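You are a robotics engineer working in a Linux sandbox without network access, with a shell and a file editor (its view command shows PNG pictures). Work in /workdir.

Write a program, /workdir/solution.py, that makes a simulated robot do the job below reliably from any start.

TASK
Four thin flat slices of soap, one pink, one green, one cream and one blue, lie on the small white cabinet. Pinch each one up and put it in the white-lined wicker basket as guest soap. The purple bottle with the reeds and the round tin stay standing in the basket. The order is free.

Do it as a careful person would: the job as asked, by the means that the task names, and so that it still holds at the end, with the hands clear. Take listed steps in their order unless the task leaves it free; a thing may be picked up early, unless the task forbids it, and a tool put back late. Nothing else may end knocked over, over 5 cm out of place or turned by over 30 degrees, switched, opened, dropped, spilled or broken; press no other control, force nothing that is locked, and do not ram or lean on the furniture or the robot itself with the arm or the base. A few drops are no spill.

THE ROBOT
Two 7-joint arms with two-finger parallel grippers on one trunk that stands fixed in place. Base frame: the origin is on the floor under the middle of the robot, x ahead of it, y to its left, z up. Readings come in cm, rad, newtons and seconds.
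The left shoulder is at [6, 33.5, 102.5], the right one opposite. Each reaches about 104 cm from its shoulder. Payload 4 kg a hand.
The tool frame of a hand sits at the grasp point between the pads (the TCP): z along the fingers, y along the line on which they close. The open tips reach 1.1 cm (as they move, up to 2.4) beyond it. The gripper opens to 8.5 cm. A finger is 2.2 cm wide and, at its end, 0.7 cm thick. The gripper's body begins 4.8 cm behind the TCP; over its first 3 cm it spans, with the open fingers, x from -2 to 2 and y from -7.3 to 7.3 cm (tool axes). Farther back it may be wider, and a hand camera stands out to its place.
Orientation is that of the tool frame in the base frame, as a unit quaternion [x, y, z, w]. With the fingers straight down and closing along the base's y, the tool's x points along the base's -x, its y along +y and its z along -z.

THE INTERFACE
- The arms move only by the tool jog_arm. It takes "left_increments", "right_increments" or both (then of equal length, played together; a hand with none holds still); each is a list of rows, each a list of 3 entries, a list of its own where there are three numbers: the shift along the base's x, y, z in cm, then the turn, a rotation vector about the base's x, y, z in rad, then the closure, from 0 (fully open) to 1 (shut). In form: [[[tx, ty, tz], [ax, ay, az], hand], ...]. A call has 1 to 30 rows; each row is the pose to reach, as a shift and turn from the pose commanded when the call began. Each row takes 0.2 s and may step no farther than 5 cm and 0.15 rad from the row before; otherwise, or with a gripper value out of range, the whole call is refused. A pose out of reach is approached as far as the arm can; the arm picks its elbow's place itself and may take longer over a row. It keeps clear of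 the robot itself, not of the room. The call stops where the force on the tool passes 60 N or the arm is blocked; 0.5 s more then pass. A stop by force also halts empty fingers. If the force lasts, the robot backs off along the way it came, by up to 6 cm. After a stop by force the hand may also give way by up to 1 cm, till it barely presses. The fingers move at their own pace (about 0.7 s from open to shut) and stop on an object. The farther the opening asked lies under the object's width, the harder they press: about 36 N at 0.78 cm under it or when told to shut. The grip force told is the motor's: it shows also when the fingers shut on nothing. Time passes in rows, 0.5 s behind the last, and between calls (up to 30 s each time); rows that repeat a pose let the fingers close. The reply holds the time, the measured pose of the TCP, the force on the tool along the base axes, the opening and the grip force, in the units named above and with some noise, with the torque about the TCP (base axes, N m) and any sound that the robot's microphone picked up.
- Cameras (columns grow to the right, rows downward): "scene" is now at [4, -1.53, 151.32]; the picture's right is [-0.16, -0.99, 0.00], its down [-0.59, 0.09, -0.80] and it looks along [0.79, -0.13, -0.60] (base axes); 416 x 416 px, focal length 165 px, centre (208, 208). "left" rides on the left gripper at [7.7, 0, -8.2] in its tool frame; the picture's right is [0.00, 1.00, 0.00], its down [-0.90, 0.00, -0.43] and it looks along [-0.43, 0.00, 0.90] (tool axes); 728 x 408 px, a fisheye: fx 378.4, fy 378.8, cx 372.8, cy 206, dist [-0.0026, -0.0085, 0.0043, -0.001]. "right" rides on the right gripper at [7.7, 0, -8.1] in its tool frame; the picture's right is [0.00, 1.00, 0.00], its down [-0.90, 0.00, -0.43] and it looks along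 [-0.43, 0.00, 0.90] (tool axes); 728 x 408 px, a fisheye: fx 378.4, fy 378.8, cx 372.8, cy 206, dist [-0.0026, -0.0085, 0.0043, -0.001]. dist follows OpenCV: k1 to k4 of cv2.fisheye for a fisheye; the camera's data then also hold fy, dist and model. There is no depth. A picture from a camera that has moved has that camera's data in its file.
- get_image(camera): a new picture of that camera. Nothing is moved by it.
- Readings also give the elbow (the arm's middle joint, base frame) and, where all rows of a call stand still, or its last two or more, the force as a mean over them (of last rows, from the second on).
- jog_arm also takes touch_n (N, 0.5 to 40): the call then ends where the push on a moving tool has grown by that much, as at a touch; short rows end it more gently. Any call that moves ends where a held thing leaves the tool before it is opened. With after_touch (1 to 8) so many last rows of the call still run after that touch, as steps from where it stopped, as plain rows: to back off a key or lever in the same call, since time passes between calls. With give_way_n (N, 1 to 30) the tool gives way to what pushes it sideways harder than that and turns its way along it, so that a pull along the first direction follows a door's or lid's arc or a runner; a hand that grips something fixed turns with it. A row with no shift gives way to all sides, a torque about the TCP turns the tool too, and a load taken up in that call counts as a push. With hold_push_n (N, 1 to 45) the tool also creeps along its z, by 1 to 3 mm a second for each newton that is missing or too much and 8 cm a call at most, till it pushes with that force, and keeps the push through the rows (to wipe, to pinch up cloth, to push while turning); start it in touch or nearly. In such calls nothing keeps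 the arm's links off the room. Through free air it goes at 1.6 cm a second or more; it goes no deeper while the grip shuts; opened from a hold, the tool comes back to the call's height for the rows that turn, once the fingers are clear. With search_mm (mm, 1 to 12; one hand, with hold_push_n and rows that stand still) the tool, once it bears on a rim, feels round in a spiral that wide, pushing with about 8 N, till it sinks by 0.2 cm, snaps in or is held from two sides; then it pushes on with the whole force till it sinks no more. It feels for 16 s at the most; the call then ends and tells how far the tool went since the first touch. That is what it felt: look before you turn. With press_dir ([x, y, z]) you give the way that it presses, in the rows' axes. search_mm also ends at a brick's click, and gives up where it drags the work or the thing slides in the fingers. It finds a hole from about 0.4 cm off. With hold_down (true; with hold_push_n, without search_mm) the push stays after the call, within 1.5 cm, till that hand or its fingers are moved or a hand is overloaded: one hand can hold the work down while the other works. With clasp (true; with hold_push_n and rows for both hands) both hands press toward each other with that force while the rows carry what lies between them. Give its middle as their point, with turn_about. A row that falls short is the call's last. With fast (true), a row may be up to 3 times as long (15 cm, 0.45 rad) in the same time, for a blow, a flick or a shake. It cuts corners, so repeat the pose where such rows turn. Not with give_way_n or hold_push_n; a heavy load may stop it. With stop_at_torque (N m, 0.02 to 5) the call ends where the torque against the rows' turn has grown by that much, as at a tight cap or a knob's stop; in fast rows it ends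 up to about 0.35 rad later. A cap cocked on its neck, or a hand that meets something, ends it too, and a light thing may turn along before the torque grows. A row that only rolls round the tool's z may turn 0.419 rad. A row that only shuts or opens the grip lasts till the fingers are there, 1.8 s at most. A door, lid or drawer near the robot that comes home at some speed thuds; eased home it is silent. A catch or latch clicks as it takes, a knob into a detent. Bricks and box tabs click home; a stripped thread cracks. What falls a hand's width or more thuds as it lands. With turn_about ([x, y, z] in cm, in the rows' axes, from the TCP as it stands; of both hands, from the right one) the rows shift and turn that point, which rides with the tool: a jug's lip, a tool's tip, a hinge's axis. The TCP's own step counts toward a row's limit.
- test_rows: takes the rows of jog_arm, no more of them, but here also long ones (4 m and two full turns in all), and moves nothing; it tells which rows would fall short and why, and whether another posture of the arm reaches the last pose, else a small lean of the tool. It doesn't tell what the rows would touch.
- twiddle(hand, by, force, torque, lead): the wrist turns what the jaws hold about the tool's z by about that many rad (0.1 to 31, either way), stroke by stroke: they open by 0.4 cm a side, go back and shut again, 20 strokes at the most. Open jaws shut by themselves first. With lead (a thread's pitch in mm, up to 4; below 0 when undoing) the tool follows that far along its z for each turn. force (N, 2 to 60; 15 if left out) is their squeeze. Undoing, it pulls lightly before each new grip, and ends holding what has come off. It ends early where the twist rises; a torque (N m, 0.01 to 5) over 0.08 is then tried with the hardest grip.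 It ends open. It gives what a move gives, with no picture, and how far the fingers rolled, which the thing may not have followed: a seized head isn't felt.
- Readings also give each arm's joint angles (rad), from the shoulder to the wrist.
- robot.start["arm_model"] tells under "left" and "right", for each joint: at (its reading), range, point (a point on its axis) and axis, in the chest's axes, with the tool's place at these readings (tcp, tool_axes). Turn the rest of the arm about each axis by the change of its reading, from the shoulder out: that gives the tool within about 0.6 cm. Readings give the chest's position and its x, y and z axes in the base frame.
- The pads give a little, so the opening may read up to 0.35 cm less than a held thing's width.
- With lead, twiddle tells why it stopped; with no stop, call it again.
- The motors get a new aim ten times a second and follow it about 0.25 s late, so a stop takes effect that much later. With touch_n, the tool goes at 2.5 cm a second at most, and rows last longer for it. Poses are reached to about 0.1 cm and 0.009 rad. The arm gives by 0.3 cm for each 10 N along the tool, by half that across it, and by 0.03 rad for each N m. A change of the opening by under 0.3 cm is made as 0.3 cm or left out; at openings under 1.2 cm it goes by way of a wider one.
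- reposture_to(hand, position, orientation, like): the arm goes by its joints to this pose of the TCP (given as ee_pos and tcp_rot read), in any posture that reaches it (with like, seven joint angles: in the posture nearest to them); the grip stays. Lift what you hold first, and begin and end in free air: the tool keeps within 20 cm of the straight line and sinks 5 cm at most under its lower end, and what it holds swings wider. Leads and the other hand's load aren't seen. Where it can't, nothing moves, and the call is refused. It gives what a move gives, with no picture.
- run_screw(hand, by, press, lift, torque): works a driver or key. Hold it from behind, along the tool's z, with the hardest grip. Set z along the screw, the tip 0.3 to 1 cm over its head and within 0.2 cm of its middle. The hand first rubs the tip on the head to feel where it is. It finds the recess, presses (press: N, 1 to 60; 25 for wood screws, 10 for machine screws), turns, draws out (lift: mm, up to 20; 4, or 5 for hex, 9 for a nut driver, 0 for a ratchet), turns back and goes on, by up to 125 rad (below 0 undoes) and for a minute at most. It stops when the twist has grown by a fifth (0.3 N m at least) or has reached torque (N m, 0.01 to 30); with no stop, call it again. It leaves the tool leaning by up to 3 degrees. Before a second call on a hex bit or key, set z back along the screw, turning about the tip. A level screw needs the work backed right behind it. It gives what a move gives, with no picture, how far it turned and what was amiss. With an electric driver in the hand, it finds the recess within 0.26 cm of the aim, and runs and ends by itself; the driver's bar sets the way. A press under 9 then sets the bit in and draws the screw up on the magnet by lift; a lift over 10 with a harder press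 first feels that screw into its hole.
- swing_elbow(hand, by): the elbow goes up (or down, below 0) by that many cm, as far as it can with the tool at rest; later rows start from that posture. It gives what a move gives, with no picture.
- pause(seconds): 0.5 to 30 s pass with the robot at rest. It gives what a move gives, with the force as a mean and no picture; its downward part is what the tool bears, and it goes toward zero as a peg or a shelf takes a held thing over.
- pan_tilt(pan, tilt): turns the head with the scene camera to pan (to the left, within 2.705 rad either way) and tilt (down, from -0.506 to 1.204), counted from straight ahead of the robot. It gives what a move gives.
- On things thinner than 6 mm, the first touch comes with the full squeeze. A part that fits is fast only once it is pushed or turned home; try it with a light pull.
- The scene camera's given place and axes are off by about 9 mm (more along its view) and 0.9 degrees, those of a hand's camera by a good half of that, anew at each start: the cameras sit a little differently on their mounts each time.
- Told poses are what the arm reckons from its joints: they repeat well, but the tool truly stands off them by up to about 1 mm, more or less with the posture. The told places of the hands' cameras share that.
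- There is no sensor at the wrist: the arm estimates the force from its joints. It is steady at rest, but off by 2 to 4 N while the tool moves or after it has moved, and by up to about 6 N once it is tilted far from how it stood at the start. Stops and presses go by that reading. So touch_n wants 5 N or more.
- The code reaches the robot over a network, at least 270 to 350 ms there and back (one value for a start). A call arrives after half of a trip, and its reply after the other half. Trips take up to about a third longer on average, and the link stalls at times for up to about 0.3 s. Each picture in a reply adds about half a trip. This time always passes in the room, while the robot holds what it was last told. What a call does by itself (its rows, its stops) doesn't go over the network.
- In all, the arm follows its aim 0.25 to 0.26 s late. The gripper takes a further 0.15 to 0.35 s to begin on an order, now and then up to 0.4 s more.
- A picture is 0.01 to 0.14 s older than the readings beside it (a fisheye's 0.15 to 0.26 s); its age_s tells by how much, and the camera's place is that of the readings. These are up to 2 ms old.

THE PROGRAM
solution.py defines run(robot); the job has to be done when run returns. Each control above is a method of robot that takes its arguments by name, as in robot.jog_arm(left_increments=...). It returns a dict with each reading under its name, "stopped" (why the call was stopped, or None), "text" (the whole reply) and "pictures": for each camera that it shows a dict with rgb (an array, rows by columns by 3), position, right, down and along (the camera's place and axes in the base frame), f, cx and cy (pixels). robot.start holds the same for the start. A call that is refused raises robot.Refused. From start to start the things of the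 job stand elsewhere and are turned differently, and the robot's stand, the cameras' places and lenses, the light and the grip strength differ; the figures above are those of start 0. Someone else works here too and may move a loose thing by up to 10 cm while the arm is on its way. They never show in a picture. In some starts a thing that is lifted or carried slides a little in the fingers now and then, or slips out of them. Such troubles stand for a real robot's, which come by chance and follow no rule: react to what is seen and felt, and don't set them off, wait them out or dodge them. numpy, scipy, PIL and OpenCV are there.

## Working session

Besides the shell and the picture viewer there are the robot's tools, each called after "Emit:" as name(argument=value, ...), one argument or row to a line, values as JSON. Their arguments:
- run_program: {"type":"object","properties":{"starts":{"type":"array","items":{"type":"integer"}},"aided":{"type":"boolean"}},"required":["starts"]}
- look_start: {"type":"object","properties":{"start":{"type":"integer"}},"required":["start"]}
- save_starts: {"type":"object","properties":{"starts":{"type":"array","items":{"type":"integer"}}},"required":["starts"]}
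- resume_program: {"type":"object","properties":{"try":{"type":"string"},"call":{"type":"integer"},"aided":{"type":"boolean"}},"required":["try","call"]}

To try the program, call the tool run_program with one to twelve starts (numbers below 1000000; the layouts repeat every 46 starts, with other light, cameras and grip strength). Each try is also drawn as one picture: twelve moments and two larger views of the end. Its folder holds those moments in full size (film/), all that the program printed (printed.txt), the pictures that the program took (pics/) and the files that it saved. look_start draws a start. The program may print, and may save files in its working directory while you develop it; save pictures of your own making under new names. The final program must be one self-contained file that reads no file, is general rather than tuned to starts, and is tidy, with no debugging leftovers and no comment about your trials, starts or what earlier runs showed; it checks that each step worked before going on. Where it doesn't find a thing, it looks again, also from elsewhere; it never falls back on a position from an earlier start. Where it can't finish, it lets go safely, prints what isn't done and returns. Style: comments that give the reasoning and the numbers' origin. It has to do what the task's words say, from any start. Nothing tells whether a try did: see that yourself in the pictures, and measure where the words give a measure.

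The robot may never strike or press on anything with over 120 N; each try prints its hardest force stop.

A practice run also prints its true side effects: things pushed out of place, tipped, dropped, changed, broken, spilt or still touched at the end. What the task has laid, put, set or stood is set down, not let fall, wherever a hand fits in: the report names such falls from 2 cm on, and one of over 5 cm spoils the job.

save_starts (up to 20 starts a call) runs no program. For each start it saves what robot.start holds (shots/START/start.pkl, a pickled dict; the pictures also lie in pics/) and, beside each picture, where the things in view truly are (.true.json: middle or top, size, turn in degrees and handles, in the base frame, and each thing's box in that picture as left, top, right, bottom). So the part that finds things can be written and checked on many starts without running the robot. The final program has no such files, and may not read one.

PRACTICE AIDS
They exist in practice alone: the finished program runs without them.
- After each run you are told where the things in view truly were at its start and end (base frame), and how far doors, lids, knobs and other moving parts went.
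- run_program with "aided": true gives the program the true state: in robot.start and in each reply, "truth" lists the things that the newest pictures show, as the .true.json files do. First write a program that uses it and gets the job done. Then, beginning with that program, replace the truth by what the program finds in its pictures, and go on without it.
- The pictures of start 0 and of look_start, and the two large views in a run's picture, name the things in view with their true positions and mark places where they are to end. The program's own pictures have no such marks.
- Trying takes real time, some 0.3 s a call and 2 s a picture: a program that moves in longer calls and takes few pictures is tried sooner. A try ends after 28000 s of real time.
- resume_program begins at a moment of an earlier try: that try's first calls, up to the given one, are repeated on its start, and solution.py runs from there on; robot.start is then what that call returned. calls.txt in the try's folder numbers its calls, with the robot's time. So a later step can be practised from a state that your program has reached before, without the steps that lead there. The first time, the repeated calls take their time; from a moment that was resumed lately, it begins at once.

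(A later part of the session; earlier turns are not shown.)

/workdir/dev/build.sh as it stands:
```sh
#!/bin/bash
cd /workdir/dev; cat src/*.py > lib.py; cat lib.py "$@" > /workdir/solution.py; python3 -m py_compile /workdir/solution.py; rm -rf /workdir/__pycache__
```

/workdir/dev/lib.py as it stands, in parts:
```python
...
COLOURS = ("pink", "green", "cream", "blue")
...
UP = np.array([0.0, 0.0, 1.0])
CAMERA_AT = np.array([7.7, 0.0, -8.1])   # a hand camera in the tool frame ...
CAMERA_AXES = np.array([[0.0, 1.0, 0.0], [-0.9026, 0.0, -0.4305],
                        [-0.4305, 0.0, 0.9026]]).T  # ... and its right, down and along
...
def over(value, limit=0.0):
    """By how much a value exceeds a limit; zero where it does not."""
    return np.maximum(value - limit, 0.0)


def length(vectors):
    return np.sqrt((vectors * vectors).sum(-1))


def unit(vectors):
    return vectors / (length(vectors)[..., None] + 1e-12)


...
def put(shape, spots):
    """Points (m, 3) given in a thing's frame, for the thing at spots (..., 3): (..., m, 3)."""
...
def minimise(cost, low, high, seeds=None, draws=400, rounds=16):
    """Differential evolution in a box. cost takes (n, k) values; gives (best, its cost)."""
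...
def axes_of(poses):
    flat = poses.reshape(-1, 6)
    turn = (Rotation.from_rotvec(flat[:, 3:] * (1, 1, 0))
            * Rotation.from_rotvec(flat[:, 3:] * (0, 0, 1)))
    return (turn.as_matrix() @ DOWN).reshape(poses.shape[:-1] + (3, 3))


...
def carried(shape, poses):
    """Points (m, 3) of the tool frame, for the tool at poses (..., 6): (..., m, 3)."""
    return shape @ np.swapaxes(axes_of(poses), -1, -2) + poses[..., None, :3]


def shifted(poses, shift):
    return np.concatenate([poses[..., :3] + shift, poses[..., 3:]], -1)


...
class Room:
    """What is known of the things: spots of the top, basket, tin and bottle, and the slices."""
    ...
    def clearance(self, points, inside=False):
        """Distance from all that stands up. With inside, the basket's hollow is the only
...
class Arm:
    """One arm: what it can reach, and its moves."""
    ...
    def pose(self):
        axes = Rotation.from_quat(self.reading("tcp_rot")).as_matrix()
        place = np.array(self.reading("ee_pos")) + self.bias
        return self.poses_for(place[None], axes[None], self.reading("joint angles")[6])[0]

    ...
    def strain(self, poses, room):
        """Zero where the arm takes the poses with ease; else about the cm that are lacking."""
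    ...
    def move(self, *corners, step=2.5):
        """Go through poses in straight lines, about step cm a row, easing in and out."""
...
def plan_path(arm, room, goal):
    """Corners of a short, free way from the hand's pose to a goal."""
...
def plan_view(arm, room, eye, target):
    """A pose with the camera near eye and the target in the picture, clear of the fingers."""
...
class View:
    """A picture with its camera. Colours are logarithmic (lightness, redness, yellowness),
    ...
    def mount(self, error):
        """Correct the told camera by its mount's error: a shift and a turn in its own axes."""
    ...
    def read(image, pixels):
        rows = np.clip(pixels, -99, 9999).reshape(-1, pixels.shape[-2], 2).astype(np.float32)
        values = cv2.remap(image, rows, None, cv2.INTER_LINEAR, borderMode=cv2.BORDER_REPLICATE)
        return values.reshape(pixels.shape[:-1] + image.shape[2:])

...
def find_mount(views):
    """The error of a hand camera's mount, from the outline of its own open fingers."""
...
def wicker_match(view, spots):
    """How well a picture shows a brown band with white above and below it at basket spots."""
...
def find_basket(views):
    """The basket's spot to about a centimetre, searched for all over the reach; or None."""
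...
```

```bash
cd /workdir && cat dev/src/30_plan.py
```

```text
# --------------------------------------------------------------------------- planning

def crowding(clearance, wanted):
    """Cost of a clearance under the wanted one; steep under 0.3 cm, the error of measuring."""
    return over(wanted - clearance) ** 2 + 10 * over(0.3 - clearance)


def plan_path(arm, room, goal):
    """Corners of a short, free way from the hand's pose to a goal."""
    start, shape = arm.pose, arm.shape()
    sparse = shape[np.unique(np.round(shape / 3), axis=0, return_index=True)[1]]

    def along(corners, count):
        share = np.linspace(0, 1, count + 1)[1:, None]
        poses = corners[:, :-1, None] + share * np.diff(corners, axis=1)[:, :, None]
        return poses.reshape(len(corners), -1, 6)

    def free(points):
        return np.minimum(room.clearance(points), room.off_top(points) - SLICE[2]).min(-1)

    def corners_for(offsets):
        corners = np.repeat(np.linspace(start, goal, 4)[None], len(offsets), 0)
        corners[:, 1:3] += offsets.reshape(-1, 2, 6)
        return corners

    def cost(offsets):
        corners = corners_for(offsets)
        poses = along(corners, 8)
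        total = (over(2.5 - free(carried(sparse, poses))) ** 2 + arm.strain(poses, room)).sum(1)
        if arm.held is not None:   # carry low and over the top, not over the floor
            load = carried(arm.held.mean(0)[None], poses)[:, :, 0]
            total += (0.15 * over(off_rectangle(load, room.top, TOP_HALF), -3)
                      + 0.005 * (load[..., 2] - TOP_Z)).sum(1)
        legs = length(np.diff(corners, axis=1) * (1, 1, 1, 15, 15, 8))
        return total + 0.002 * (legs ** 2).sum(1)

    def sound(corners, margin):
        poses = along(corners, 25)[0]
        ends = free(carried(shape, np.array([start, goal]))).min()
        return (free(carried(shape, poses)).min() > min(margin, ends - 0.2)
                and arm.strain(poses, room).max() < 0.5 + arm.strain(corners[0, [0, -1]], room).max())

    if arm.held is None or length(goal[:3] - start[:3]) < 4:
        if sound(corners_for(np.zeros((1, 12))), 2.0):
            return [goal]
    # Seeds: rise and draw back towards the robot, which clears both the rim and the reeds.
    back = unit((arm.shoulder - goal[:3]) * (1, 1, 0))
    seeds = np.array([np.tile(np.r_[far * back + high * UP, lean * np.cross(UP, back)[:2], 0], 2)
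                      for far, high, lean in grid(range(0, 21, 4), range(0, 17, 4), (0, 0.2, 0.4))])
    wide = np.tile((22, 22, 20, 0.6, 0.6, 1.2), 2)
    for rounds in (20, 60):
        offsets, _ = minimise(cost, -wide, wide, seeds, draws=10 * rounds, rounds=rounds)
        if sound(corners_for(offsets[None]), 0.7):
            return list(corners_for(offsets[None])[0, 1:])
    raise Trouble(f"no free way for the {arm.name} hand")


def plan_view(arm, room, eye, target):
    """A pose with the camera near eye and the target in the picture, clear of the fingers."""
    shape, now = arm.shape()[::3], arm.pose

    def poses_for(values):   # the camera's place, the lean and the spin
        return shifted(values, -axes_of(values) @ CAMERA_AT)

    def cost(values):
        poses = poses_for(values)
        ray = np.einsum("ni,nij->nj", unit(target - values[:, :3]), axes_of(poses) @ CAMERA_AXES)
        # The fingers cover the picture from 0.12 rad under its middle, so aim 0.18 rad over it.
        aim = ((ray - (0, -0.18, 0.98)) ** 2 * (0.3, 1, 1)).sum(1)
        return (0.02 * length(values[:, :3] - eye) ** 2 + 100 * aim + 10 * arm.strain(poses, room)
                + 3 * over(3 - room.clearance(carried(shape, poses)).min(1)) ** 2
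                + 0.05 * abs(values[:, 5] - now[5]))

    spin = arm.side * np.pi + np.arctan2(*(target - arm.shoulder)[1::-1])
    middle, wide = np.r_[eye, 0, 0, spin], np.array([20, 20, 10, 0.8, 0.8, 2.8])
    values, best = minimise(cost, middle - wide, middle + wide, draws=2000, rounds=40)
    return poses_for(values[None])[0], best


class Pinch:
    """The best way for one arm to pinch a slice that lies on the top."""

    def __init__(self, arm, room, colour, spot, quarters=range(4)):
        self.arm, self.room, self.colour, self.spot = arm, room, colour, spot
        self.middle = np.r_[spot[:2], spot[3] + SLICE[2] / 2]
        # Values: the pads' skew to the slice, roll, pitch and shift along the gripped sides.
        # The arm reaches far only with leaning fingers. Pitch does no harm, but a roll of
        # 0.14 rad already lifts one tip by half the slice's thickness.
        wide = np.array([0.3, 0.14, 1.0, 0.6])
        found = {q: minimise(lambda values: self.costs(values, q), -wide, wide, draws=150, rounds=8)
                 for q in quarters}
        self.quarter = min(found, key=lambda q: found[q][1])
        values, self.cost = found[self.quarter]
        self.width, self.opening = self.sizes(self.quarter)
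        self.pose, self.hover = (poses[0] for poses in self.poses(values[None], self.quarter))

    @staticmethod
    def sizes(quarter):
        """Even quarter turns grip across the slice, odd ones end to end; 0.6 cm play a side."""
        width = float(SLICE[1 - quarter % 2])
        return width, width + 1.2

    def poses(self, values, quarter):
        """Poses with the open tips on the top, and poses 5 cm back to look from."""
        skew, roll, pitch, shift = values.T
        opening, yaw = self.sizes(quarter)[1], self.spot[2] + quarter * np.pi / 2
        axes = tilted(yaw + skew, roll, pitch)
        # Of a leaning pad only the lower corner is beside the slice: centre that on it.
        corner = -0.6 * np.clip(axes[:, 2, 0] / 0.6, -1, 1)
        places = (self.middle + shift[:, None] * (np.cos(yaw), np.sin(yaw), 0)
                  - corner[:, None] * axes[:, :, 0] - (tip_reach(opening) - 0.4) * axes[:, :, 2])
        tips = grid((-1.1, 1.1), (-opening / 2 - 0.7, opening / 2 + 0.7), (tip_reach(opening),))
        places[:, 2] = self.spot[3] - (axes[:, 2] @ tips.T).min(1)
        poses = self.arm.poses_for(places, axes)
        return poses, shifted(poses, 1.0 * UP - 4.0 * axes[:, :, 2])

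    def costs(self, values, quarter):
        room, (width, opening) = self.room, self.sizes(quarter)
        skew, roll, pitch, shift = values.T
        poses, hovers = self.poses(values, quarter)
        shape = hand_points(opening)
        points, tips = carried(shape, poses), shape[:, 2] > 0
        above = (points + (hovers - poses)[:, None, :3])[:, ::2]
        eyes = carried(CAMERA_AT[None], hovers)
        sight = self.middle + np.linspace(0.2, 0.9, 6)[:, None] * (eyes - self.middle)
        return (2 * crowding(room.clearance(points).min(1), 1.3)
                + crowding(room.clearance(above).min(1), 1.8)
                + crowding(room.off_top(points[:, shape[:, 2] < -2]).min(1) - SLICE[2], 1.0)
                + crowding(room.off_slices(points[:, tips], self.colour).min(1) + 0.15, 0.8)
                + 10 * (self.arm.strain(shifted(poses, UP), room) + self.arm.strain(hovers, room))
                + 0.4 * np.minimum(over(1.8 - room.clearance(sight).min(1)), 2.5)
                + 15 * skew ** 2 + 8 * ((width + 0.7) * roll) ** 2 + 0.6 * pitch ** 2
                + (0.5 + quarter % 2) * shift ** 2 + 0.35 * (quarter % 2))


class SetDown:
    """The best way for an arm to lay a held slice down, going straight down: in the basket,
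    or at a given spot of the top."""

    def __init__(self, arm, room, held, width, spot=None):
        self.arm, self.room, self.held = arm, room, held
        self.inside = spot is None
        self.floor = FLOOR_Z if self.inside else TOP_Z
        self.laid = [room.slices[colour] for colour in room.slices if room.in_basket(colour)]
        self.opening = round(width + 0.6, 1)   # enough to let go; more would widen the hand
        self.shape = np.vstack([hand_points(self.opening), held])
        self.low = self.shape[self.shape[:, 2] > 1.0]
        self.turn = 0.0 if width < SLICE[:2].mean() else np.pi / 2   # slice's yaw less the hand's
        # Values: the slice's place in the basket's frame, and the hand's yaw, roll and pitch.
        # The hand is 13 cm wide and 4 cm thick, so it fits only with its flat side to the tin.
        if self.inside:
            middles = grid((0,), (-4.5, 4.5), room.tin[2] + np.array([-0.5, 0.5]) * np.pi, (0,), (0,))
            wide = (5.0, 2.3, 0.6, 0.75, 0.35)
        else:
            x, y = local(spot, room.basket)
            middles = grid((x,), (y,), spot[2] - self.turn + np.array([0, np.pi]), (0,), (0,))
            wide = (0, 0, 0, 0.3, 1.0)
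        effort = dict(draws=400, rounds=14) if self.inside else dict(draws=100, rounds=3)
        values, self.cost = min((minimise(self.costs, middle - wide, middle + wide, **effort)
                                 for middle in middles), key=lambda found: found[1])
        self.pose, self.hover, self.spot = (result[0] for result in self.poses(values[None]))

    def ground(self, points, margin):
        """Height of the floor, or of the slices already in the basket, under points."""
        height = np.full(points.shape[:-1], self.floor)
        for spot in self.laid:
            on = off_rectangle(points, spot, SLICE / 2) < margin
            height = np.where(on, np.maximum(height, spot[3] + SLICE[2]), height)
        return height

    def poses(self, values):
        """Poses at the first touch, poses above that, and where the slice comes to lie."""
        axes = tilted(*values[:, 2:].T)
        middles = put(values[:, :3] * (1, 1, 0), self.room.basket) + self.floor * UP
        poses = self.arm.poses_for(middles - axes @ self.held.mean(0), axes)
        low = carried(self.low, poses)
        touch = (self.ground(low, 0.0) - low[..., 2]).max(1)
        above = (RIM_Z + 2 if self.inside else TOP_Z + 2.5) - low[..., 2].min(1)
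        spots = np.c_[middles[:, :2], values[:, 2] + self.turn]
        rest = self.ground(put(SLICE_POINTS[::2], spots), 0.2).max(1)
        return (shifted(poses, touch[:, None] * UP), shifted(poses, above[:, None] * UP),
                np.c_[spots, rest])

    def costs(self, values):
        room = self.room
        poses, hovers, spots = self.poses(values)
        points = carried(self.shape, poses)
        fall = carried(self.held.mean(0)[None], poses)[:, 0, 2] - spots[:, 3] - SLICE[2] / 2
        cost = (4 * crowding(room.clearance(points, self.inside).min(1), 1.3)
                + 10 * (self.arm.strain(poses, room) + self.arm.strain(hovers, room))
                + 0.2 * fall ** 2 + 5 * over(fall, 1.5) + 0.2 * values[:, 3] ** 2)
        if not self.inside:
            body = room.off_top(points[:, self.shape[:, 2] < -2]).min(1) - SLICE[2]
            return cost + crowding(body, 1.0) + fall ** 2
        rise = (hovers - poses)[:, None, :3]
        reeds = np.minimum(*(room.off_bottle(points[:, ::2] + share * rise) for share in (0.5, 1)))
        lying = put(SLICE_POINTS[::2], spots) + (spots[:, 3, None, None] + SLICE[2]) * UP
        # On the floor is best; failing that, squarely on another slice, so that it lies flat.
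        # The far end is filled first: a leaning hand has its lower finger on the near side.
        pile = spots[:, 3] - FLOOR_Z
        unborne = (self.ground(lying, 0.3) < spots[:, 3:] - 0.1).mean(1)
        return (cost + crowding(reeds.min(1), 1.5)
                + crowding(room.clearance(lying, inside=True).min(1), 1.0)
                + 0.8 * pile + 0.6 * pile ** 2 + 3 * unborne + 0.25 * (5.0 - values[:, 0]))


def plan_relay(giver, taker, room, colour, width):
    """Where one hand can lay its slice on the top for the other to take it from."""
    places = put(grid(np.linspace(-1, 1, 7) * (TOP_HALF[0] - 3),
                      np.linspace(-1, 1, 14) * (TOP_HALF[1] - 3), (TOP_Z,)), room.top)
    places = places[(room.clearance(places) > 3.5) & (room.off_slices(places) > 3.5)]
    options = []
    for place in sorted(places, key=lambda point: length(point - taker.shoulder))[:6]:
        # A slice that points at the taker's shoulder lets its fingers lean without roll.
        towards = np.arctan2(*(place - taker.shoulder)[1::-1])
        for yaw in towards + taker.side * np.array([0.0, 0.45]):
            spot = np.r_[place[:2], yaw, TOP_Z]
            down = SetDown(giver, room, giver.held, width, spot)
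            options.append((down.cost + Pinch(taker, room, colour, spot, (0, 2)).cost, down))
    if not options:
        raise Trouble("no room on the top to hand a slice over")
    return min(options, key=lambda option: option[0])[1]
```

```bash
cd /workdir && cat dev/src/40_view.py dev/src/50_find.py dev/truth_job.py
```

```text
# --------------------------------------------------------------------------- pictures

def edges(spacing, *lines):
    """Pairs of near points (m, 2, 3) along polylines: a place on an edge and its direction."""
    pairs = []
    for line in lines:
        points = polyline(line, spacing)
        middles = (points[1:] + points[:-1]) / 2
        pairs.append(np.stack([middles, middles + 0.05 * unit(np.diff(points, axis=0))], 1))
    return np.vstack(pairs)


def put_edges(pairs, spots):
    points = put(pairs.reshape(-1, 3), spots)
    return points.reshape(points.shape[:-2] + pairs.shape)


class View:
    """A picture with its camera. Colours are logarithmic (lightness, redness, yellowness),
    so that their differences hardly depend on the exposure or on the colour cast."""

    def __init__(self, picture, gap=None):
        self.picture, self.gap = picture, gap
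        self.mount(np.zeros(6))
        red, green, blue = np.moveaxis(np.log(picture["rgb"].astype(np.float32) + 12), -1, 0)
        self.colours = np.dstack([(red + green + blue) / 3, red - green, (red + green) / 2 - blue])
        self.blurred = {}

    def mount(self, error):
        """Correct the told camera by its mount's error: a shift and a turn in its own axes."""
        told = np.stack([self.picture[key] for key in ("right", "down", "along")], 1)
        turn = Rotation.from_rotvec(error[3:]).as_matrix()
        self.eye, self.axes = self.picture["position"] + told @ error[:3], told @ turn
        self.uncovered = np.ones(self.picture["rgb"].shape[:2], np.float32)
        if self.gap is not None:
            hand = hand_points(round(float(np.clip(self.gap, 0.1, OPEN)), 1))
            tip = hand[:, 2].max()
            for side, front, back in ((-1, 0, 3.8), (1, 0, 3.8), (-1, 3.5, 7), (1, 3.5, 7)):
                part = hand[(side * hand[:, 1] > 0) & (abs(2 * (tip - hand[:, 2]) - front - back)
                                                       <= back - front + 0.01)]
                pixels = self.lens(((part - CAMERA_AT) @ CAMERA_AXES - error[:3]) @ turn)
                cv2.fillConvexPoly(self.uncovered, cv2.convexHull(pixels.astype(np.int32)), 0)
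        self.uncovered = cv2.erode(self.uncovered, np.ones((9, 9)), borderValue=0)

    def lens(self, rays):
        """Pixels of directions given in the camera's axes."""
        picture = self.picture
        if "dist" in picture:
            sideways = np.hypot(rays[..., 0], rays[..., 1]) + 1e-9
            angle = np.minimum(np.arctan2(sideways, rays[..., 2]), 1.5)
            scale = angle * np.polyval([*picture["dist"][::-1], 1], angle ** 2) / sideways
        else:
            scale = 1 / np.maximum(rays[..., 2], 1e-3)
        focal = (picture["f"], picture.get("fy", picture["f"]))
        return rays[..., :2] * scale[..., None] * focal + (picture["cx"] - 0.5, picture["cy"] - 0.5)

    def pixels(self, points):
        return self.lens((points - self.eye) @ self.axes)

    @staticmethod
    def read(image, pixels):
        rows = np.clip(pixels, -99, 9999).reshape(-1, pixels.shape[-2], 2).astype(np.float32)
        values = cv2.remap(image, rows, None, cv2.INTER_LINEAR, borderMode=cv2.BORDER_REPLICATE)
        return values.reshape(pixels.shape[:-1] + image.shape[2:])

    def shows(self, pixels):
        """1 in the picture, 0 outside it and behind the hand's own fingers."""
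        return self.read(self.uncovered, pixels)

    def colour(self, pixels, blur=1.0):
        if blur not in self.blurred:
            self.blurred[blur] = cv2.GaussianBlur(self.colours, (0, 0), blur)
        return self.read(self.blurred[blur], pixels)

    def across(self, pairs, blur=1.0):
        """The step in colour across edges given as pairs of pixels (..., m, 2, 2)."""
        normal = 1.2 * blur * unit(pairs[..., 1, :] - pairs[..., 0, :])[..., ::-1] * (1, -1)
        return (self.colour(pairs[..., 0, :] + normal, blur)
                - self.colour(pairs[..., 0, :] - normal, blur))


def find_mount(views):
    """The error of a hand camera's mount, from the outline of its own open fingers."""
    turn = np.radians(np.arange(5, 76, 14))
    finger = edges(0.2, [(1.09, 4.91, 0.3), (1.09, 4.91, 0.85)],      # the pad's outer side,
                   [(1.09, 4.8, 0.92), (1.09, 4.35, 0.92)],           # its rounded end,
                   [(0.9, 4.25, 1.2), (-0.7, 4.25, 1.2)],
                   [(-1.04, 4.25, 0.6), (-1.04, 4.25, -2.2)],         # its far side,
                   [(0.75, 5.56, -2.4), (0.75, 5.56, -1.2)],          # the finger's back
                   np.c_[np.full(6, 1.19), 5.03 + 0.58 * np.cos(turn), 0.58 * np.sin(turn) - 3.22])
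    reverse = np.stack([finger[:, 0], 2 * finger[:, 0] - finger[:, 1]], 1)
    rays = (np.vstack([reverse, finger * (1, -1, 1)]).reshape(-1, 3) - CAMERA_AT) @ CAMERA_AXES
    usual = np.array([0.3, 0.3, 0.55, 0.0055, 0.0055, 0.0055])   # the stated spread of the mounts

    def cost(errors, blur):
        seen = (rays - errors[:, None, :3]) @ Rotation.from_rotvec(errors[:, 3:]).as_matrix()
        pairs = views[0].lens(seen).reshape(len(errors), -1, 2, 2)
        darker = [np.tanh(view.across(pairs, blur)[..., 0] / 0.6).mean(1) for view in views]
        return 0.002 * ((errors / usual) ** 2).sum(1) - np.mean(darker, 0)

    error = np.zeros(6)
    for blur, wide in ((4.0, (3.5, 3.5, 3.5, 0, 0, 0)), (2.0, (0.8, 0.8, 0.8, 2, 2, 2)),
                       (1.0, (0.4, 0.4, 0.3, 2, 2, 2))):
        error, _ = minimise(lambda errors: cost(errors, blur), error - usual * wide,
                            error + usual * wide, error[None], draws=1500, rounds=30)
    return error


# --------------------------------------------------------------------------- finding things

def rounded(half, corner, z):
    """48 points round a level rectangle with round corners, and their outward normals."""
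    square = polyline([(1, -1), (1, 1), (-1, 1), (-1, -1), (1, -1)], 2 / 12 + 1e-9)[:-1] * half
    core = np.clip(square, corner - np.array(half), np.array(half) - corner)
    normals = unit(square - core)
    return np.c_[core + corner * normals, np.full(48, z)], np.c_[normals, np.zeros(48)]


def wicker_match(view, spots):
    """How well a picture shows a brown band with white above and below it at basket spots."""
    pixels = []
    for half, height in (((7.8, 9.3), 1.3), ((8.0, 9.5), 3.4),      # wicker
                         ((8.9, 10.4), 7.0), ((8.6, 10.1), -0.3)):  # lining, cabinet
        points, normals = rounded(half, 1.5, TOP_Z + height)
        placed = put(points[::2], spots)
        pixels.append(view.pixels(placed))
    facing = over((unit(view.eye - placed) * put(normals[::2], spots * (0, 0, 1))).sum(-1))
    low, high, lining, cabinet = (view.colour(row) for row in pixels)
    # Wicker is about 0.6 darker and 0.6 yellower than white; the wooden floor only 0.2 yellower.
    darker = lining[..., 0] - (low + high)[..., 0] / 2
    yellower = (low + high)[..., 2] / 2 - np.maximum(lining[..., 2], cabinet[..., 2])
    brown = np.clip(np.minimum(yellower, 2 * darker), 0, 0.5) - abs(lining - cabinet)[..., 2] / 2
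    return (np.prod([view.shows(row) for row in pixels], 0) * facing * (brown - 0.05)).sum(-1)


def best_places(cost, candidates, wide, count, **effort):
    """Refine the best few candidates that lie apart: a list of (values, cost), best first."""
    costs = np.concatenate([cost(candidates[i:i + 500]) for i in range(0, len(candidates), 500)])
    found = []
    for _ in range(count):
        best = candidates[costs.argmin()]
        costs[length(candidates[:, :2] - best[:2]) < 1.5 * wide[0]] = np.inf
        found.append(minimise(cost, best - wide, best + wide, best[None], **effort))
    return sorted(found, key=lambda pair: pair[1])


def find_basket(views):
    """The basket's spot to about a centimetre, searched for all over the reach; or None."""
    spots = grid(np.arange(0, 110, 2.0), np.arange(-110, 110, 3.0), np.linspace(-0.6, 0.6, 5))
    spots = spots[abs(length(spots[:, :2]) - 80) < 35]
    spots[:, 2] += np.arctan2(spots[:, 1], spots[:, 0])   # its long side faces the robot, roughly
    spot, cost = best_places(lambda spots: -sum(wicker_match(view, spots) for view in views),
                             spots, (3, 4, 0.25), 4, draws=200, rounds=8)[0]
    return spot, -cost


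import pickle, time
np.set_printoptions(precision=2,suppress=True,linewidth=200)
class Job:
    def __init__(s,robot):
        s.robot=robot; s.room=Room(); s.arms=[Arm(robot,n) for n in('left','right')]; s.shots=[]; s.T={}
        s.note(robot.start)
        for a in s.arms: s.shots.append(dict(cam=a.name,tag='start',pic=dict(robot.start['pictures'][a.name]),gap=a.gap,pose=a.pose,truth=dict(s.T),held=None))
    def note(s,r):
        so=[o for o in r['truth'] if o['name']=='soap end']
        if len(so)==4:
            for c,o in zip(COLOURS,so): s.T[c]=o
        else: print('only',len(so),'soaps in truth')
        for o in r['truth']:
            k={'wicker basket':'basket','patterned tin':'tin','reed diffuser bottle':'bottle','panty liners box':'box'}.get(o['name'])
            if k and 'centre' in o: s.T[k]=o
    def look(s,a,tag):
        r=s.robot.get_image(camera=a.name); s.note(r)
        s.shots.append(dict(cam=a.name,tag=tag,pic=dict(r['pictures'][a.name]),gap=a.gap,pose=a.pose,truth=dict(s.T),held=a.held))
    def sp(s,k): o=s.T[k]; return np.array([*o['centre'][:2],np.radians(o['yaw'])])
    def sync(s,but=None):
        r=s.room; r.basket=s.sp('basket'); r.tin=s.sp('tin'); r.bottle=s.sp('bottle')
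        for c in COLOURS:
            if c!=but: r.slices[c]=np.r_[s.sp(c),s.T[c]['centre'][2]-.5]
    def go(s,a,p): a.move(*plan_path(a,s.room,p))
    def park(s,a):
        p=np.r_[a.shoulder+(33*np.cos(s.az),33*np.sin(s.az),8),-.5*np.cross(UP,(np.cos(s.az),np.sin(s.az),0))[:2],s.az+a.side*np.pi]
        if length(a.pose[:3]-p[:3])>3: s.go(a,p)
    def run(s):
        room=s.room; s.az=s.robot.start['head pan, tilt'][0]
        d=np.array([np.cos(s.az),np.sin(s.az),0]); n=np.cross(UP,d)
        for a in s.arms:
            p,c=plan_view(a,room,42*d+a.side*24*n+114*UP,78*d+82*UP); print('view',p,c)
            s.go(a,p); s.look(a,'far')
        b=s.sp('basket'); room.basket=b
        s.az=b[2]-np.radians(3); f=np.r_[b[:2],s.az]
        bx=s.sp('box'); room.top=np.r_[put([[73.65-67.5,-.3+9,0]],np.r_[bx[:2],s.az])[0,:2],s.az]
        print('top',room.top,'basket',b)
        s.T['top']=room.top; top=room.top; room.top=None
        for a in s.arms: s.park(a)
        for eye,tg in [((-14,-15,108),(0,-7,80)),((-3,-14,112),(0,-7,80)),((-14,14,106),(0,5,80)),((-3,14,110),(0,4,80)),((-3,3,111),(0,0,82))]:
            eye,tg=put([eye,tg],b)
            o=[(plan_view(a,room,eye,tg),a) for a in s.arms]; (p,c),a=min(o,key=lambda x:x[0][1]+.02*length(x[1].shoulder-eye)); print('view',a.name,p,c)
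            s.park(s.arms[a is s.arms[0]]); s.go(a,p); s.look(a,'survey')
        room.top=top; s.sync()
        print({k:(v['centre'],v['yaw']) for k,v in s.T.items() if k!='top'})
        for k in range(14):
            todo=[c for c in COLOURS if not room.in_basket(c) and room.slices[c][3]>70]
            if not todo: break
            lay={a:SetDown(a,room,SLICE_POINTS+(0,0,2.05),2.6).cost for a in s.arms}
            taker=min(lay,key=lay.get); relay={a:lay[a]>lay[taker]+2.0 for a in s.arms}
            P=[Pinch(a,room,c,room.slices[c]) for a in s.arms for c in todo]
            p=min(P,key=lambda p:p.cost+min(lay[p.arm],lay[taker]+2.0))
            print('== t',p.arm.reply['time_s'],p.colour,p.arm.name,'q',p.quarter,'cost %.2f'%p.cost,np.degrees(p.pose[3:]),'lay',np.array(list(lay.values())),'relay',relay[p.arm])
            try: s.handle(p,taker if relay[p.arm] else None)
            except Trouble as e:
                a=p.arm; print('TROUBLE',e,a.reply['text'][:200] if a.reply['stopped'] else '',a.reading('joint angles'),a.gap); a.held=None; a.grip(p.opening); s.look(a,'lost'); s.sync(); print(s.T[p.colour])
        for a in s.arms: s.park(a)
    def handle(s,p,taker):
        a,c,room=p.arm,p.colour,s.room
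        s.park(s.arms[a is s.arms[0]])
        a.opening=p.opening; s.go(a,p.hover); old=dict(s.T); s.look(a,'hover '+c); s.sync()
        for k in old:
            if k!='top' and length(np.array(old[k]['centre'])-s.T[k]['centre'])>.3: print('MOVED',k,old[k],s.T[k])
        if length(room.slices[c][:2]-p.spot[:2])>.3: return
        a.move(shifted(p.pose,1.0*UP),shifted(p.pose,.6*UP),step=1.0)
        t=a.feel_down(1.2); print(' touch',t,a.pose-p.pose,a.reading('contact_force'),a.reading('joint angles'),a.reply['stopped'])
        a.move(shifted(a.pose,(tip_reach(p.width)-tip_reach(p.opening)+.08)*UP)); print(' up',a.pose-p.pose,a.reading('contact_force'))
        s.look(a,'down '+c)
        a.grip(p.width-.8); s.note(a.reply); print(' grip',a.gap,a.reading('gripper_force'),a.pose-p.pose,a.reading('contact_force'),s.T[c]['centre'],s.T[c]['yaw'],s.T[c]['tilt'],p.spot)
        ax=axes_of(a.pose); yaw=np.arctan2(-ax[0,1],ax[1,1])+p.quarter%2*np.pi/2
        held=(put(SLICE_POINTS,np.r_[p.spot[:2],yaw])+(TOP_Z+.5)*UP-a.pose[:3])@ax; held[:,1]-=held[:,1].mean()
        a.held=held; del room.slices[c]
        a.move(shifted(a.pose,1.2*UP),p.hover,step=1.0); s.look(a,'lifted '+c); s.inhand(a,c)
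        if a.gap<p.width-.5: raise Trouble('empty')
        d=plan_relay(a,taker,room,c,p.width) if taker else SetDown(a,room,held,p.width)
        print(' set cost %.2f'%d.cost,np.array(local(d.spot,room.basket)),d.spot,np.degrees(d.pose[3:]))
        s.go(a,d.hover); s.look(a,'over '+c); s.inhand(a,c)
        a.move(shifted(d.pose,1.2*UP),step=1.0)
        t=a.feel_down(2.4); print(' touch',t,a.pose-d.pose,a.reading('contact_force'),a.reading('joint angles'))
        a.move(shifted(a.pose,.08*UP)); a.held=None; a.grip(d.opening)
        a.move(d.hover,step=1.0); s.look(a,'after '+c); s.sync()
        print(' laid',s.T[c]['centre'],s.T[c]['yaw'],s.T[c]['tilt'],'basket',s.T['basket']['centre'],s.T['basket']['yaw'],'tin',s.T['tin']['centre'],s.T['tin']['yaw'])
        if not taker:
            eye,tg=put([(0,6.5,104),(2,4,80)],room.basket); s.go(a,plan_view(a,room,eye,tg)[0]); s.look(a,'check '+c)
    def inhand(s,a,c): print(' inhand',(np.array(s.T[c]['centre'])-a.pose[:3])@axes_of(a.pose),'model',a.held.mean(0),'tilt',s.T[c]['tilt'],'gap',a.gap)
def run(robot):
    j=Job(robot)
    try: j.run()
    finally:
        pickle.dump(j.shots,open('shots.pkl','wb')); print(' '*2500)
```

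```bash
cd /workdir && cat dev/simplan.py dev/cam.py dev/mont.py; cat shots/0/pics/000_scene.true.json | head -c 3000; ls runs/007_start0 runs/007_start0/pics runs/007_start2/pics; ls shots/0/pics
```

```text
import pickle,json,sys,time,numpy as np
from lib import *
np.set_printoptions(precision=2,suppress=True,linewidth=170)
class Fake:
    def __init__(s,n): s.start=pickle.load(open(f'/workdir/shots/{n}/start.pkl','rb'))
def mkroom(n,b,top):
    r=Room(); t=json.load(open(f'/workdir/shots/{n}/pics/000_scene.true.json'))['things']
    r.top=np.array(top,float); r.basket=np.array([b[0],b[1],top[2]+.052]); f=np.array([b[0],b[1],top[2]])
    r.tin=np.r_[put([[-1,1.5,0]],f)[0,:2],top[2]-.21]; r.bottle=np.r_[put([[4,-4,0]],f)[0,:2],0]
    for c,o in zip(COLOURS,[o for o in t if o['name']=='soap end']): r.slices[c]=np.array([*o['centre'][:2],np.radians(o['yaw']),TOP_Z])
    return r
if __name__=='__main__':
  for n,b,top in [(0,(71.5,4.5),(73.65,-.3,0)),(2,(86.7,4.5),(85.5,-.3,0)),(5,(80.8,9.5),(79.5,4.7,0))]:
    rb=Fake(n); room=mkroom(n,b,top); arms=[Arm(rb,h) for h in('left','right')]
    print(n,[(a.pose,a.posture(a.pose)[2:],a.reading('joint angles')[5:]) for a in arms])
    for c in COLOURS:
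        best=None
        for a in arms:
            t=time.time(); p=Pinch(a,room,c,room.slices[c]); t1=time.time()
            held=(put(SLICE_POINTS,p.spot[:3])+[0,0,TOP_Z+.5]-p.pose[:3])@axes_of(p.pose)
            s=SetDown(a,room,held,p.width)
            print(' ',c,a.name,'q',p.quarter,'cost %.2f'%p.cost,np.degrees(p.pose[3:]).round(),'| set %.2f clr %.2f'%(s.cost,s.clearance),np.array(local(s.spot,room.basket)),s.spot[3],np.degrees(s.pose[3:]).round(),'t %.1f %.1f'%(t1-t,time.time()-t1))
            if best is None or s.cost<best.cost: best=s
        room.slices[c]=best.spot
import numpy as np, cv2
def proj(p,X):
    d=np.asarray(X,float)-p['position']
    x,y,z=d@p['right'],d@p['down'],d@p['along']
    if 'dist' not in p:
        return np.stack([p['cx']+p['f']*x/z,p['cy']+p['f']*y/z],-1)
    r=np.hypot(x,y)+1e-12; t=np.arctan2(r,z); k=p['dist']
    td=t*(1+k[0]*t**2+k[1]*t**4+k[2]*t**6+k[3]*t**8)
    return np.stack([p['cx']+p['f']*td*x/r,p['cy']+p['fy']*td*y/r],-1)
def rect(p,o,u,v,ur,vr,s=30,grid=1):
    us=np.arange(ur[0],ur[1],1/s); vs=np.arange(vr[0],vr[1],1/s)
    U,V=np.meshgrid(us,vs)
    X=np.asarray(o)+U[...,None]*np.asarray(u)+V[...,None]*np.asarray(v)
    m=(proj(p,X)-0.5).astype(np.float32)
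    im=cv2.remap(p['rgb'],m[...,0],m[...,1],cv2.INTER_CUBIC)
    if grid:
        ov=im.copy()
        for a in range(int(np.ceil(ur[0])),int(ur[1])+1):
            if a%grid: continue
            c=int(round((a-ur[0])*s)); cv2.line(ov,(c,0),(c,im.shape[0]),(255,0,0) if a%5==0 else (0,255,255),1)
        for a in range(int(np.ceil(vr[0])),int(vr[1])+1):
            if a%grid: continue
            c=int(round((a-vr[0])*s)); cv2.line(ov,(0,c),(im.shape[1],c),(255,0,0) if a%5==0 else (0,255,255),1)
        im=cv2.addWeighted(im,.7,ov,.3,0)
        for a in range(int(np.ceil(ur[0])),int(ur[1])+1):
            if a%5==0: cv2.putText(im,str(a),(int((a-ur[0])*s)+2,12),0,.45,(255,0,0),1)
        for a in range(int(np.ceil(vr[0])),int(vr[1])+1):
            if a%5==0: cv2.putText(im,str(a),(2,int((a-vr[0])*s)-2),0,.45,(255,0,0),1)
    return im
import sys
from PIL import Image
# usage: mont.py cols scale files...
cols=int(sys.argv[1]); sc=float(sys.argv[2]); fs=sys.argv[3:]
ims=[Image.open(f).convert('RGB') for f in fs]
ims=[i.resize((int(i.width*sc),int(i.height*sc)),Image.LANCZOS) for i in ims]
w=max(i.width for i in ims); h=max(i.height for i in ims)
W=Image.new('RGB',(w*cols,h*((len(ims)+cols-1)//cols)))
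for k,i in enumerate(ims): W.paste(i,(w*(k%cols),h*(k//cols)))
W.save('/workdir/pics/m.png')
{"time_s": 0.0, "things": [{"name": "soap end", "centre": [74.8, -15.5, 78.7], "size": [4.0, 2.6, 1.0], "yaw": -2.0, "tilt": 0, "foot_top_z": [78.2, 79.2]}, {"name": "wicker basket", "top": [71.5, 4.5, 78.7], "size": [14.0, 17.0], "yaw": 0.0}, {"name": "soap end", "centre": [65.4, -13.0, 78.7], "size": [4.0, 2.6, 1.0], "yaw": 143.0, "tilt": 0, "foot_top_z": [78.2, 79.2], "box": [206, 242, 213, 249]}, {"name": "soap end", "centre": [71.8, -10.2, 78.7], "size": [4.0, 2.6, 1.0], "yaw": 20.0, "tilt": 0, "foot_top_z": [78.2, 79.2]}, {"name": "soap end", "centre": [69.0, 16.7, 78.7], "size": [4.0, 2.6, 1.0], "yaw": 90.0, "tilt": 0, "foot_top_z": [78.2, 79.2]}, {"name": "diffuser flower", "centre": [75.1, -0.6, 88.9], "size": [6.8, 0.9, 19.2], "yaw": -20.0, "tilt": 2, "foot_top_z": [79.3, 98.5], "box": [182, 207, 187, 220]}]}runs/007_start0:
calls.txt
film
film.png
pics
printed.txt
shots.pkl
solution.py

runs/007_start0/pics:
000_left.json
000_left.png
000_right.json
000_right.png
000_scene.json
000_scene.png
005_left.json
005_left.png
011_right.json
011_right.png

runs/007_start2/pics:
000_left.json
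000_left.png
000_right.json
000_right.png
000_scene.json
000_scene.png
005_left.json
005_left.png
010_right.json
010_right.png
000_left.json
000_left.png
000_left.true.json
000_right.json
000_right.png
000_right.true.json
000_scene.json
000_scene.png
000_scene.true.json
```

```bash
cd /workdir && python3 dev/mont.py 2 1 runs/007_start0/pics/*left.png runs/007_start0/pics/*right.png runs/007_start2/pics/*left.png runs/007_start2/pics/*right.png; ls runs/007_start0/pics/*.png
```

```text
runs/007_start0/pics/000_left.png
runs/007_start0/pics/000_right.png
runs/007_start0/pics/000_scene.png
runs/007_start0/pics/005_left.png
runs/007_start0/pics/011_right.png
```

```bash
cd /workdir && python3 dev/mont.py 2 1 runs/007_start0/pics/005_left.png runs/007_start0/pics/011_right.png runs/007_start2/pics/005_left.png runs/007_start2/pics/010_right.png
```

```text
(no output)
```

View /workdir/pics/m.png

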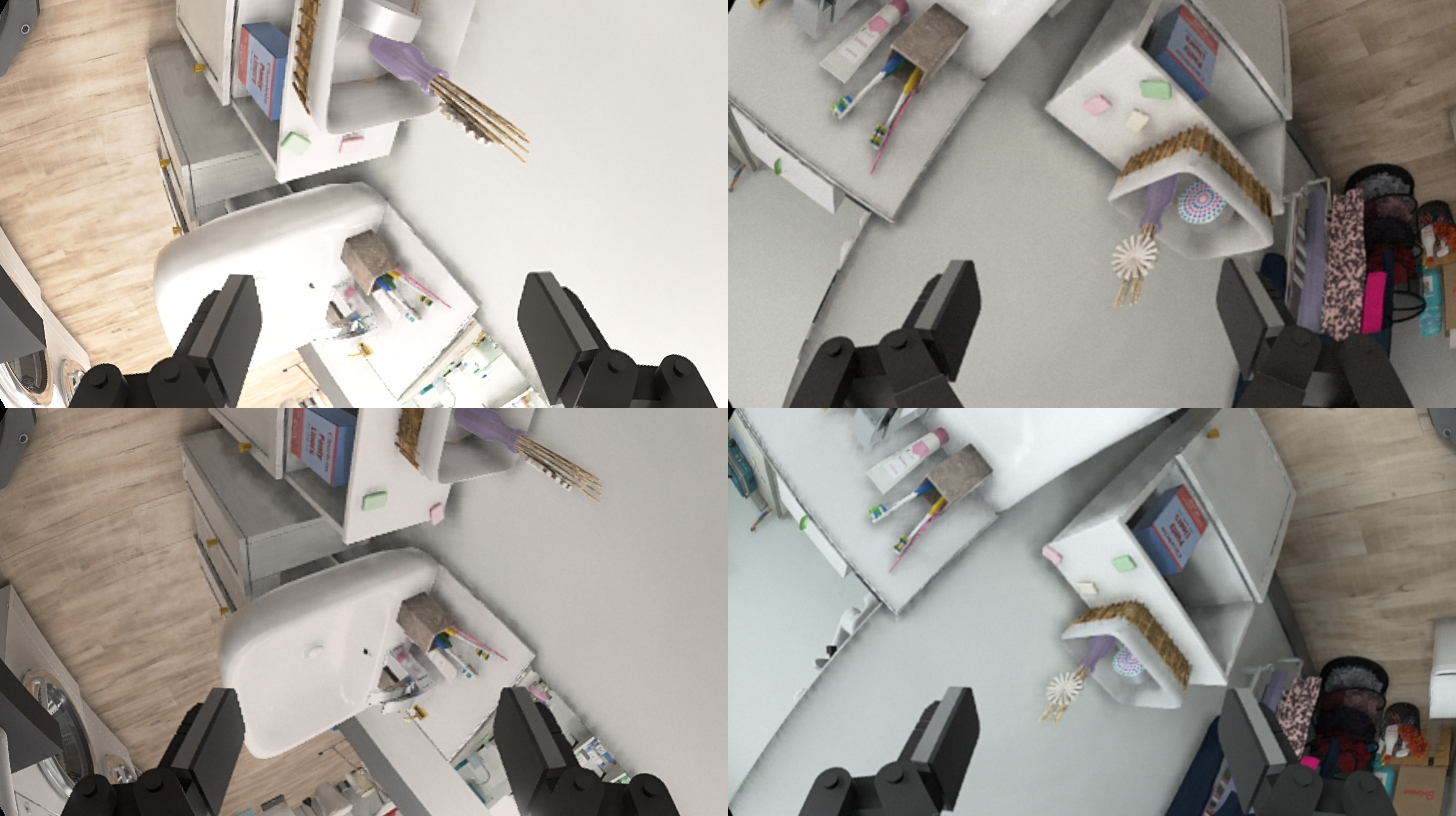

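```bash
cd /workdir/dev && python3 - <<'E'
import re
s=open('src/30_plan.py').read()
a=s.index('def plan_view'); b=s.index('class Pinch')
s=s[:a]+'''def plan_view(arm, room, eye, targets):
    """A pose with the camera near eye and the targets in the picture, clear of the fingers."""
    shape, now = arm.shape()[::3], arm.pose

    def poses_for(values):   # the camera's place, the lean and the spin
        return shifted(values, -axes_of(values) @ CAMERA_AT)

    def cost(values):
        poses = poses_for(values)
        rays = unit(targets - values[:, None, :3]) @ (axes_of(poses) @ CAMERA_AXES)
        # The fingers cover the picture from 0.12 rad under its middle, so aim 0.18 rad over it.
        aim = ((rays - (0, -0.18, 0.98)) ** 2 * (0.2, 1, 1)).sum(2).mean(1)
        return (0.02 * length(values[:, :3] - eye) ** 2 + 100 * aim + 10 * arm.strain(poses, room)
                + 3 * over(3 - room.clearance(carried(shape, poses)).min(1)) ** 2
                + 0.05 * abs(values[:, 5] - now[5]))

    spin = arm.side * np.pi + np.arctan2(*(targets.mean(0) - arm.shoulder)[1::-1])
    middle, wide = np.r_[eye, 0, 0, spin], np.array([20, 20, 10, 0.8, 0.8, 2.8])
    values, best = minimise(cost, middle - wide, middle + wide, draws=2000, rounds=40)
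    return poses_for(values[None])[0], best


'''+s[b:]
open('src/30_plan.py','w').write(s)
E
./build.sh; cat > t.py <<'E'
import pickle,json,numpy as np
from lib import *
np.set_printoptions(precision=2,suppress=True,linewidth=170)
for n in (24,3,20,28):
    st=pickle.load(open(f'/workdir/shots/{n}/start.pkl','rb'))
    t=[o for o in json.load(open(f'/workdir/shots/{n}/pics/000_scene.true.json'))['things'] if 'top' in o]
    V=[View(st['pictures'][c],None if c=='scene' else 8.5) for c in('scene','left','right')]
    sp=np.array([[*t[0]['top'][:2],np.radians(t[0]['yaw']+3)]])
    print(n,t,[wicker_match(v,sp) for v in V],find_basket(V))
for n in range(34):
    print(n,[(o['top'],o['yaw']) for o in json.load(open(f'/workdir/shots/{n}/pics/000_scene.true.json'))['things'] if 'top' in o],end='; ')
E
python3 t.py; python3 mont.py 3 0.8 ../shots/24/pics/*.png
```

```text
24 [{'name': 'wicker basket', 'top': [76.0, -0.5, 78.7], 'size': [14.0, 17.0], 'yaw': 0.0}] [array([-0.93]), array([0.75]), array([0.31])] (array([76.07, -0.79,  0.02]), 0.2558268238128765)Traceback (most recent call last):
  File "/workdir/dev/t.py", line 8, in <module>
    sp=np.array([[*t[0]['top'][:2],np.radians(t[0]['yaw']+3)]])
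                   ~^^^
IndexError: list index out of range
```

View /workdir/pics/m.png

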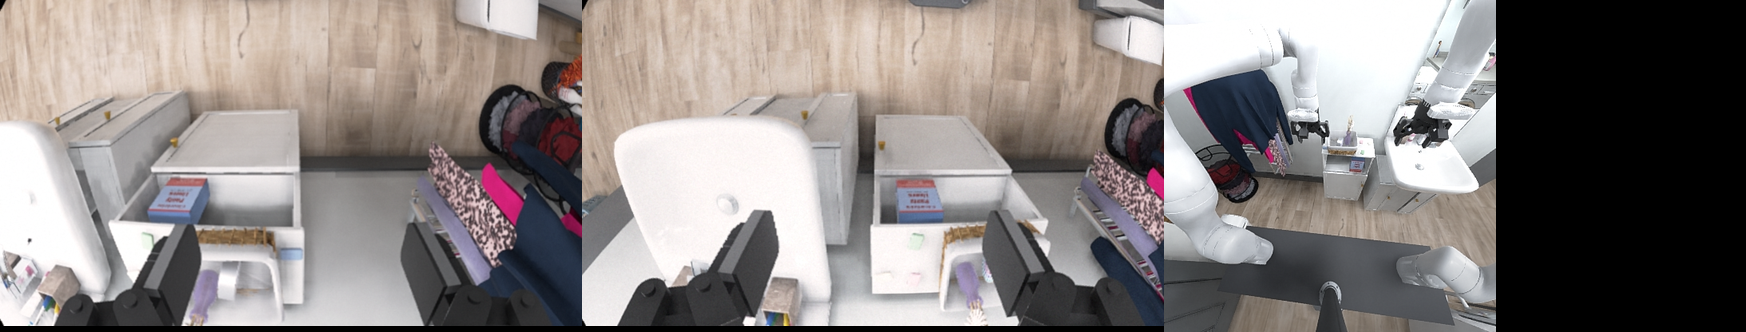

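```bash
cd /workdir/dev && sed -i 's/-sum(wicker_match(view, spots) for view in views)/-sum(over(wicker_match(view, spots)) for view in views)/' src/50_find.py && cat > survey_job.py <<'E'


import pickle, time
np.set_printoptions(precision=2,suppress=True,linewidth=200)
LOG=open('log.txt','w')
def log(*a): print(*a,file=LOG,flush=True)
class Job:
    def __init__(s,robot):
        s.robot=robot; s.room=Room(); s.arms=[Arm(robot,n) for n in('left','right')]; s.shots=[]; s.T={}; s.views={a:[] for a in s.arms}
        s.note(robot.start)
        for a in s.arms: s.keep(a,'start',robot.start)
    def note(s,r):
        so=[o for o in r['truth'] if o['name']=='soap end']
        if len(so)==4:
            for c,o in zip(COLOURS,so): s.T[c]=o
        for o in r['truth']:
            k={'wicker basket':'basket','patterned tin':'tin','reed diffuser bottle':'bottle','panty liners box':'box'}.get(o['name'])
            if k and 'centre' in o: s.T[k]=o
            elif k: s.T['place']=o
    def keep(s,a,tag,r):
        s.shots.append(dict(cam=a.name,tag=tag,pic=dict(r['pictures'][a.name]),gap=a.gap,pose=a.pose,truth=dict(s.T),held=a.held))
        s.views[a].append(View(r['pictures'][a.name],a.gap))
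    def look(s,a,tag):
        r=s.robot.get_image(camera=a.name); s.note(r); s.keep(a,tag,r)
    def go(s,a,p): a.move(*plan_path(a,s.room,p))
    def park(s,a):
        p=np.r_[a.shoulder+(33*np.cos(s.az),33*np.sin(s.az),8),-.5*np.cross(UP,(np.cos(s.az),np.sin(s.az),0))[:2],s.az+a.side*np.pi]
        if length(a.pose[:3]-p[:3])>3: s.go(a,p)
    def survey(s):
        room=s.room
        b,sc=find_basket([View(s.robot.start['pictures']['scene'])]+sum(s.views.values(),[])); log('coarse',b,sc)
        for a in s.arms:
            eye,*tg=put([(-28,a.side*20-4,112),(0,-20,79),(0,14,79)],b)
            p,c=plan_view(a,room,eye,np.array(tg)); log('view',p,c)
            s.go(a,p); s.look(a,'far')
            e=find_mount(s.views[a]); log('mount',e)
            for v in s.views[a]: v.mount(e)
        b,sc=find_basket(sum(s.views.values(),[])); log('basket',b,sc,s.T.get('basket'))
        room.basket=b; s.az=b[2]
        for a in s.arms: s.park(a)
        for eye,*tg in [((-15,-17,103),(0,-20,79),(0,-2,82)),((-3,-16,110),(0,-20,79),(0,0,82)),((-15,15,103),(0,14,79),(0,-2,82)),((-2,13,110),(0,14,79),(0,-4,82)),((-3,4,112),(0,10,84),(0,-10,84))]:
            eye,*tg=put([eye,*tg],b)
            o=[(plan_view(a,room,eye,np.array(tg)),a) for a in s.arms]; (p,c),a=min(o,key=lambda x:x[0][1]+.02*length(x[1].shoulder-eye)); log('view',a.name,p,c)
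            s.park(s.arms[a is s.arms[0]]); s.go(a,p); s.look(a,'survey')
def run(robot):
    j=Job(robot)
    try: j.survey()
    finally: pickle.dump(j.shots,open('shots.pkl','wb'))
E
./build.sh survey_job.py
```

```text
(no output)
```

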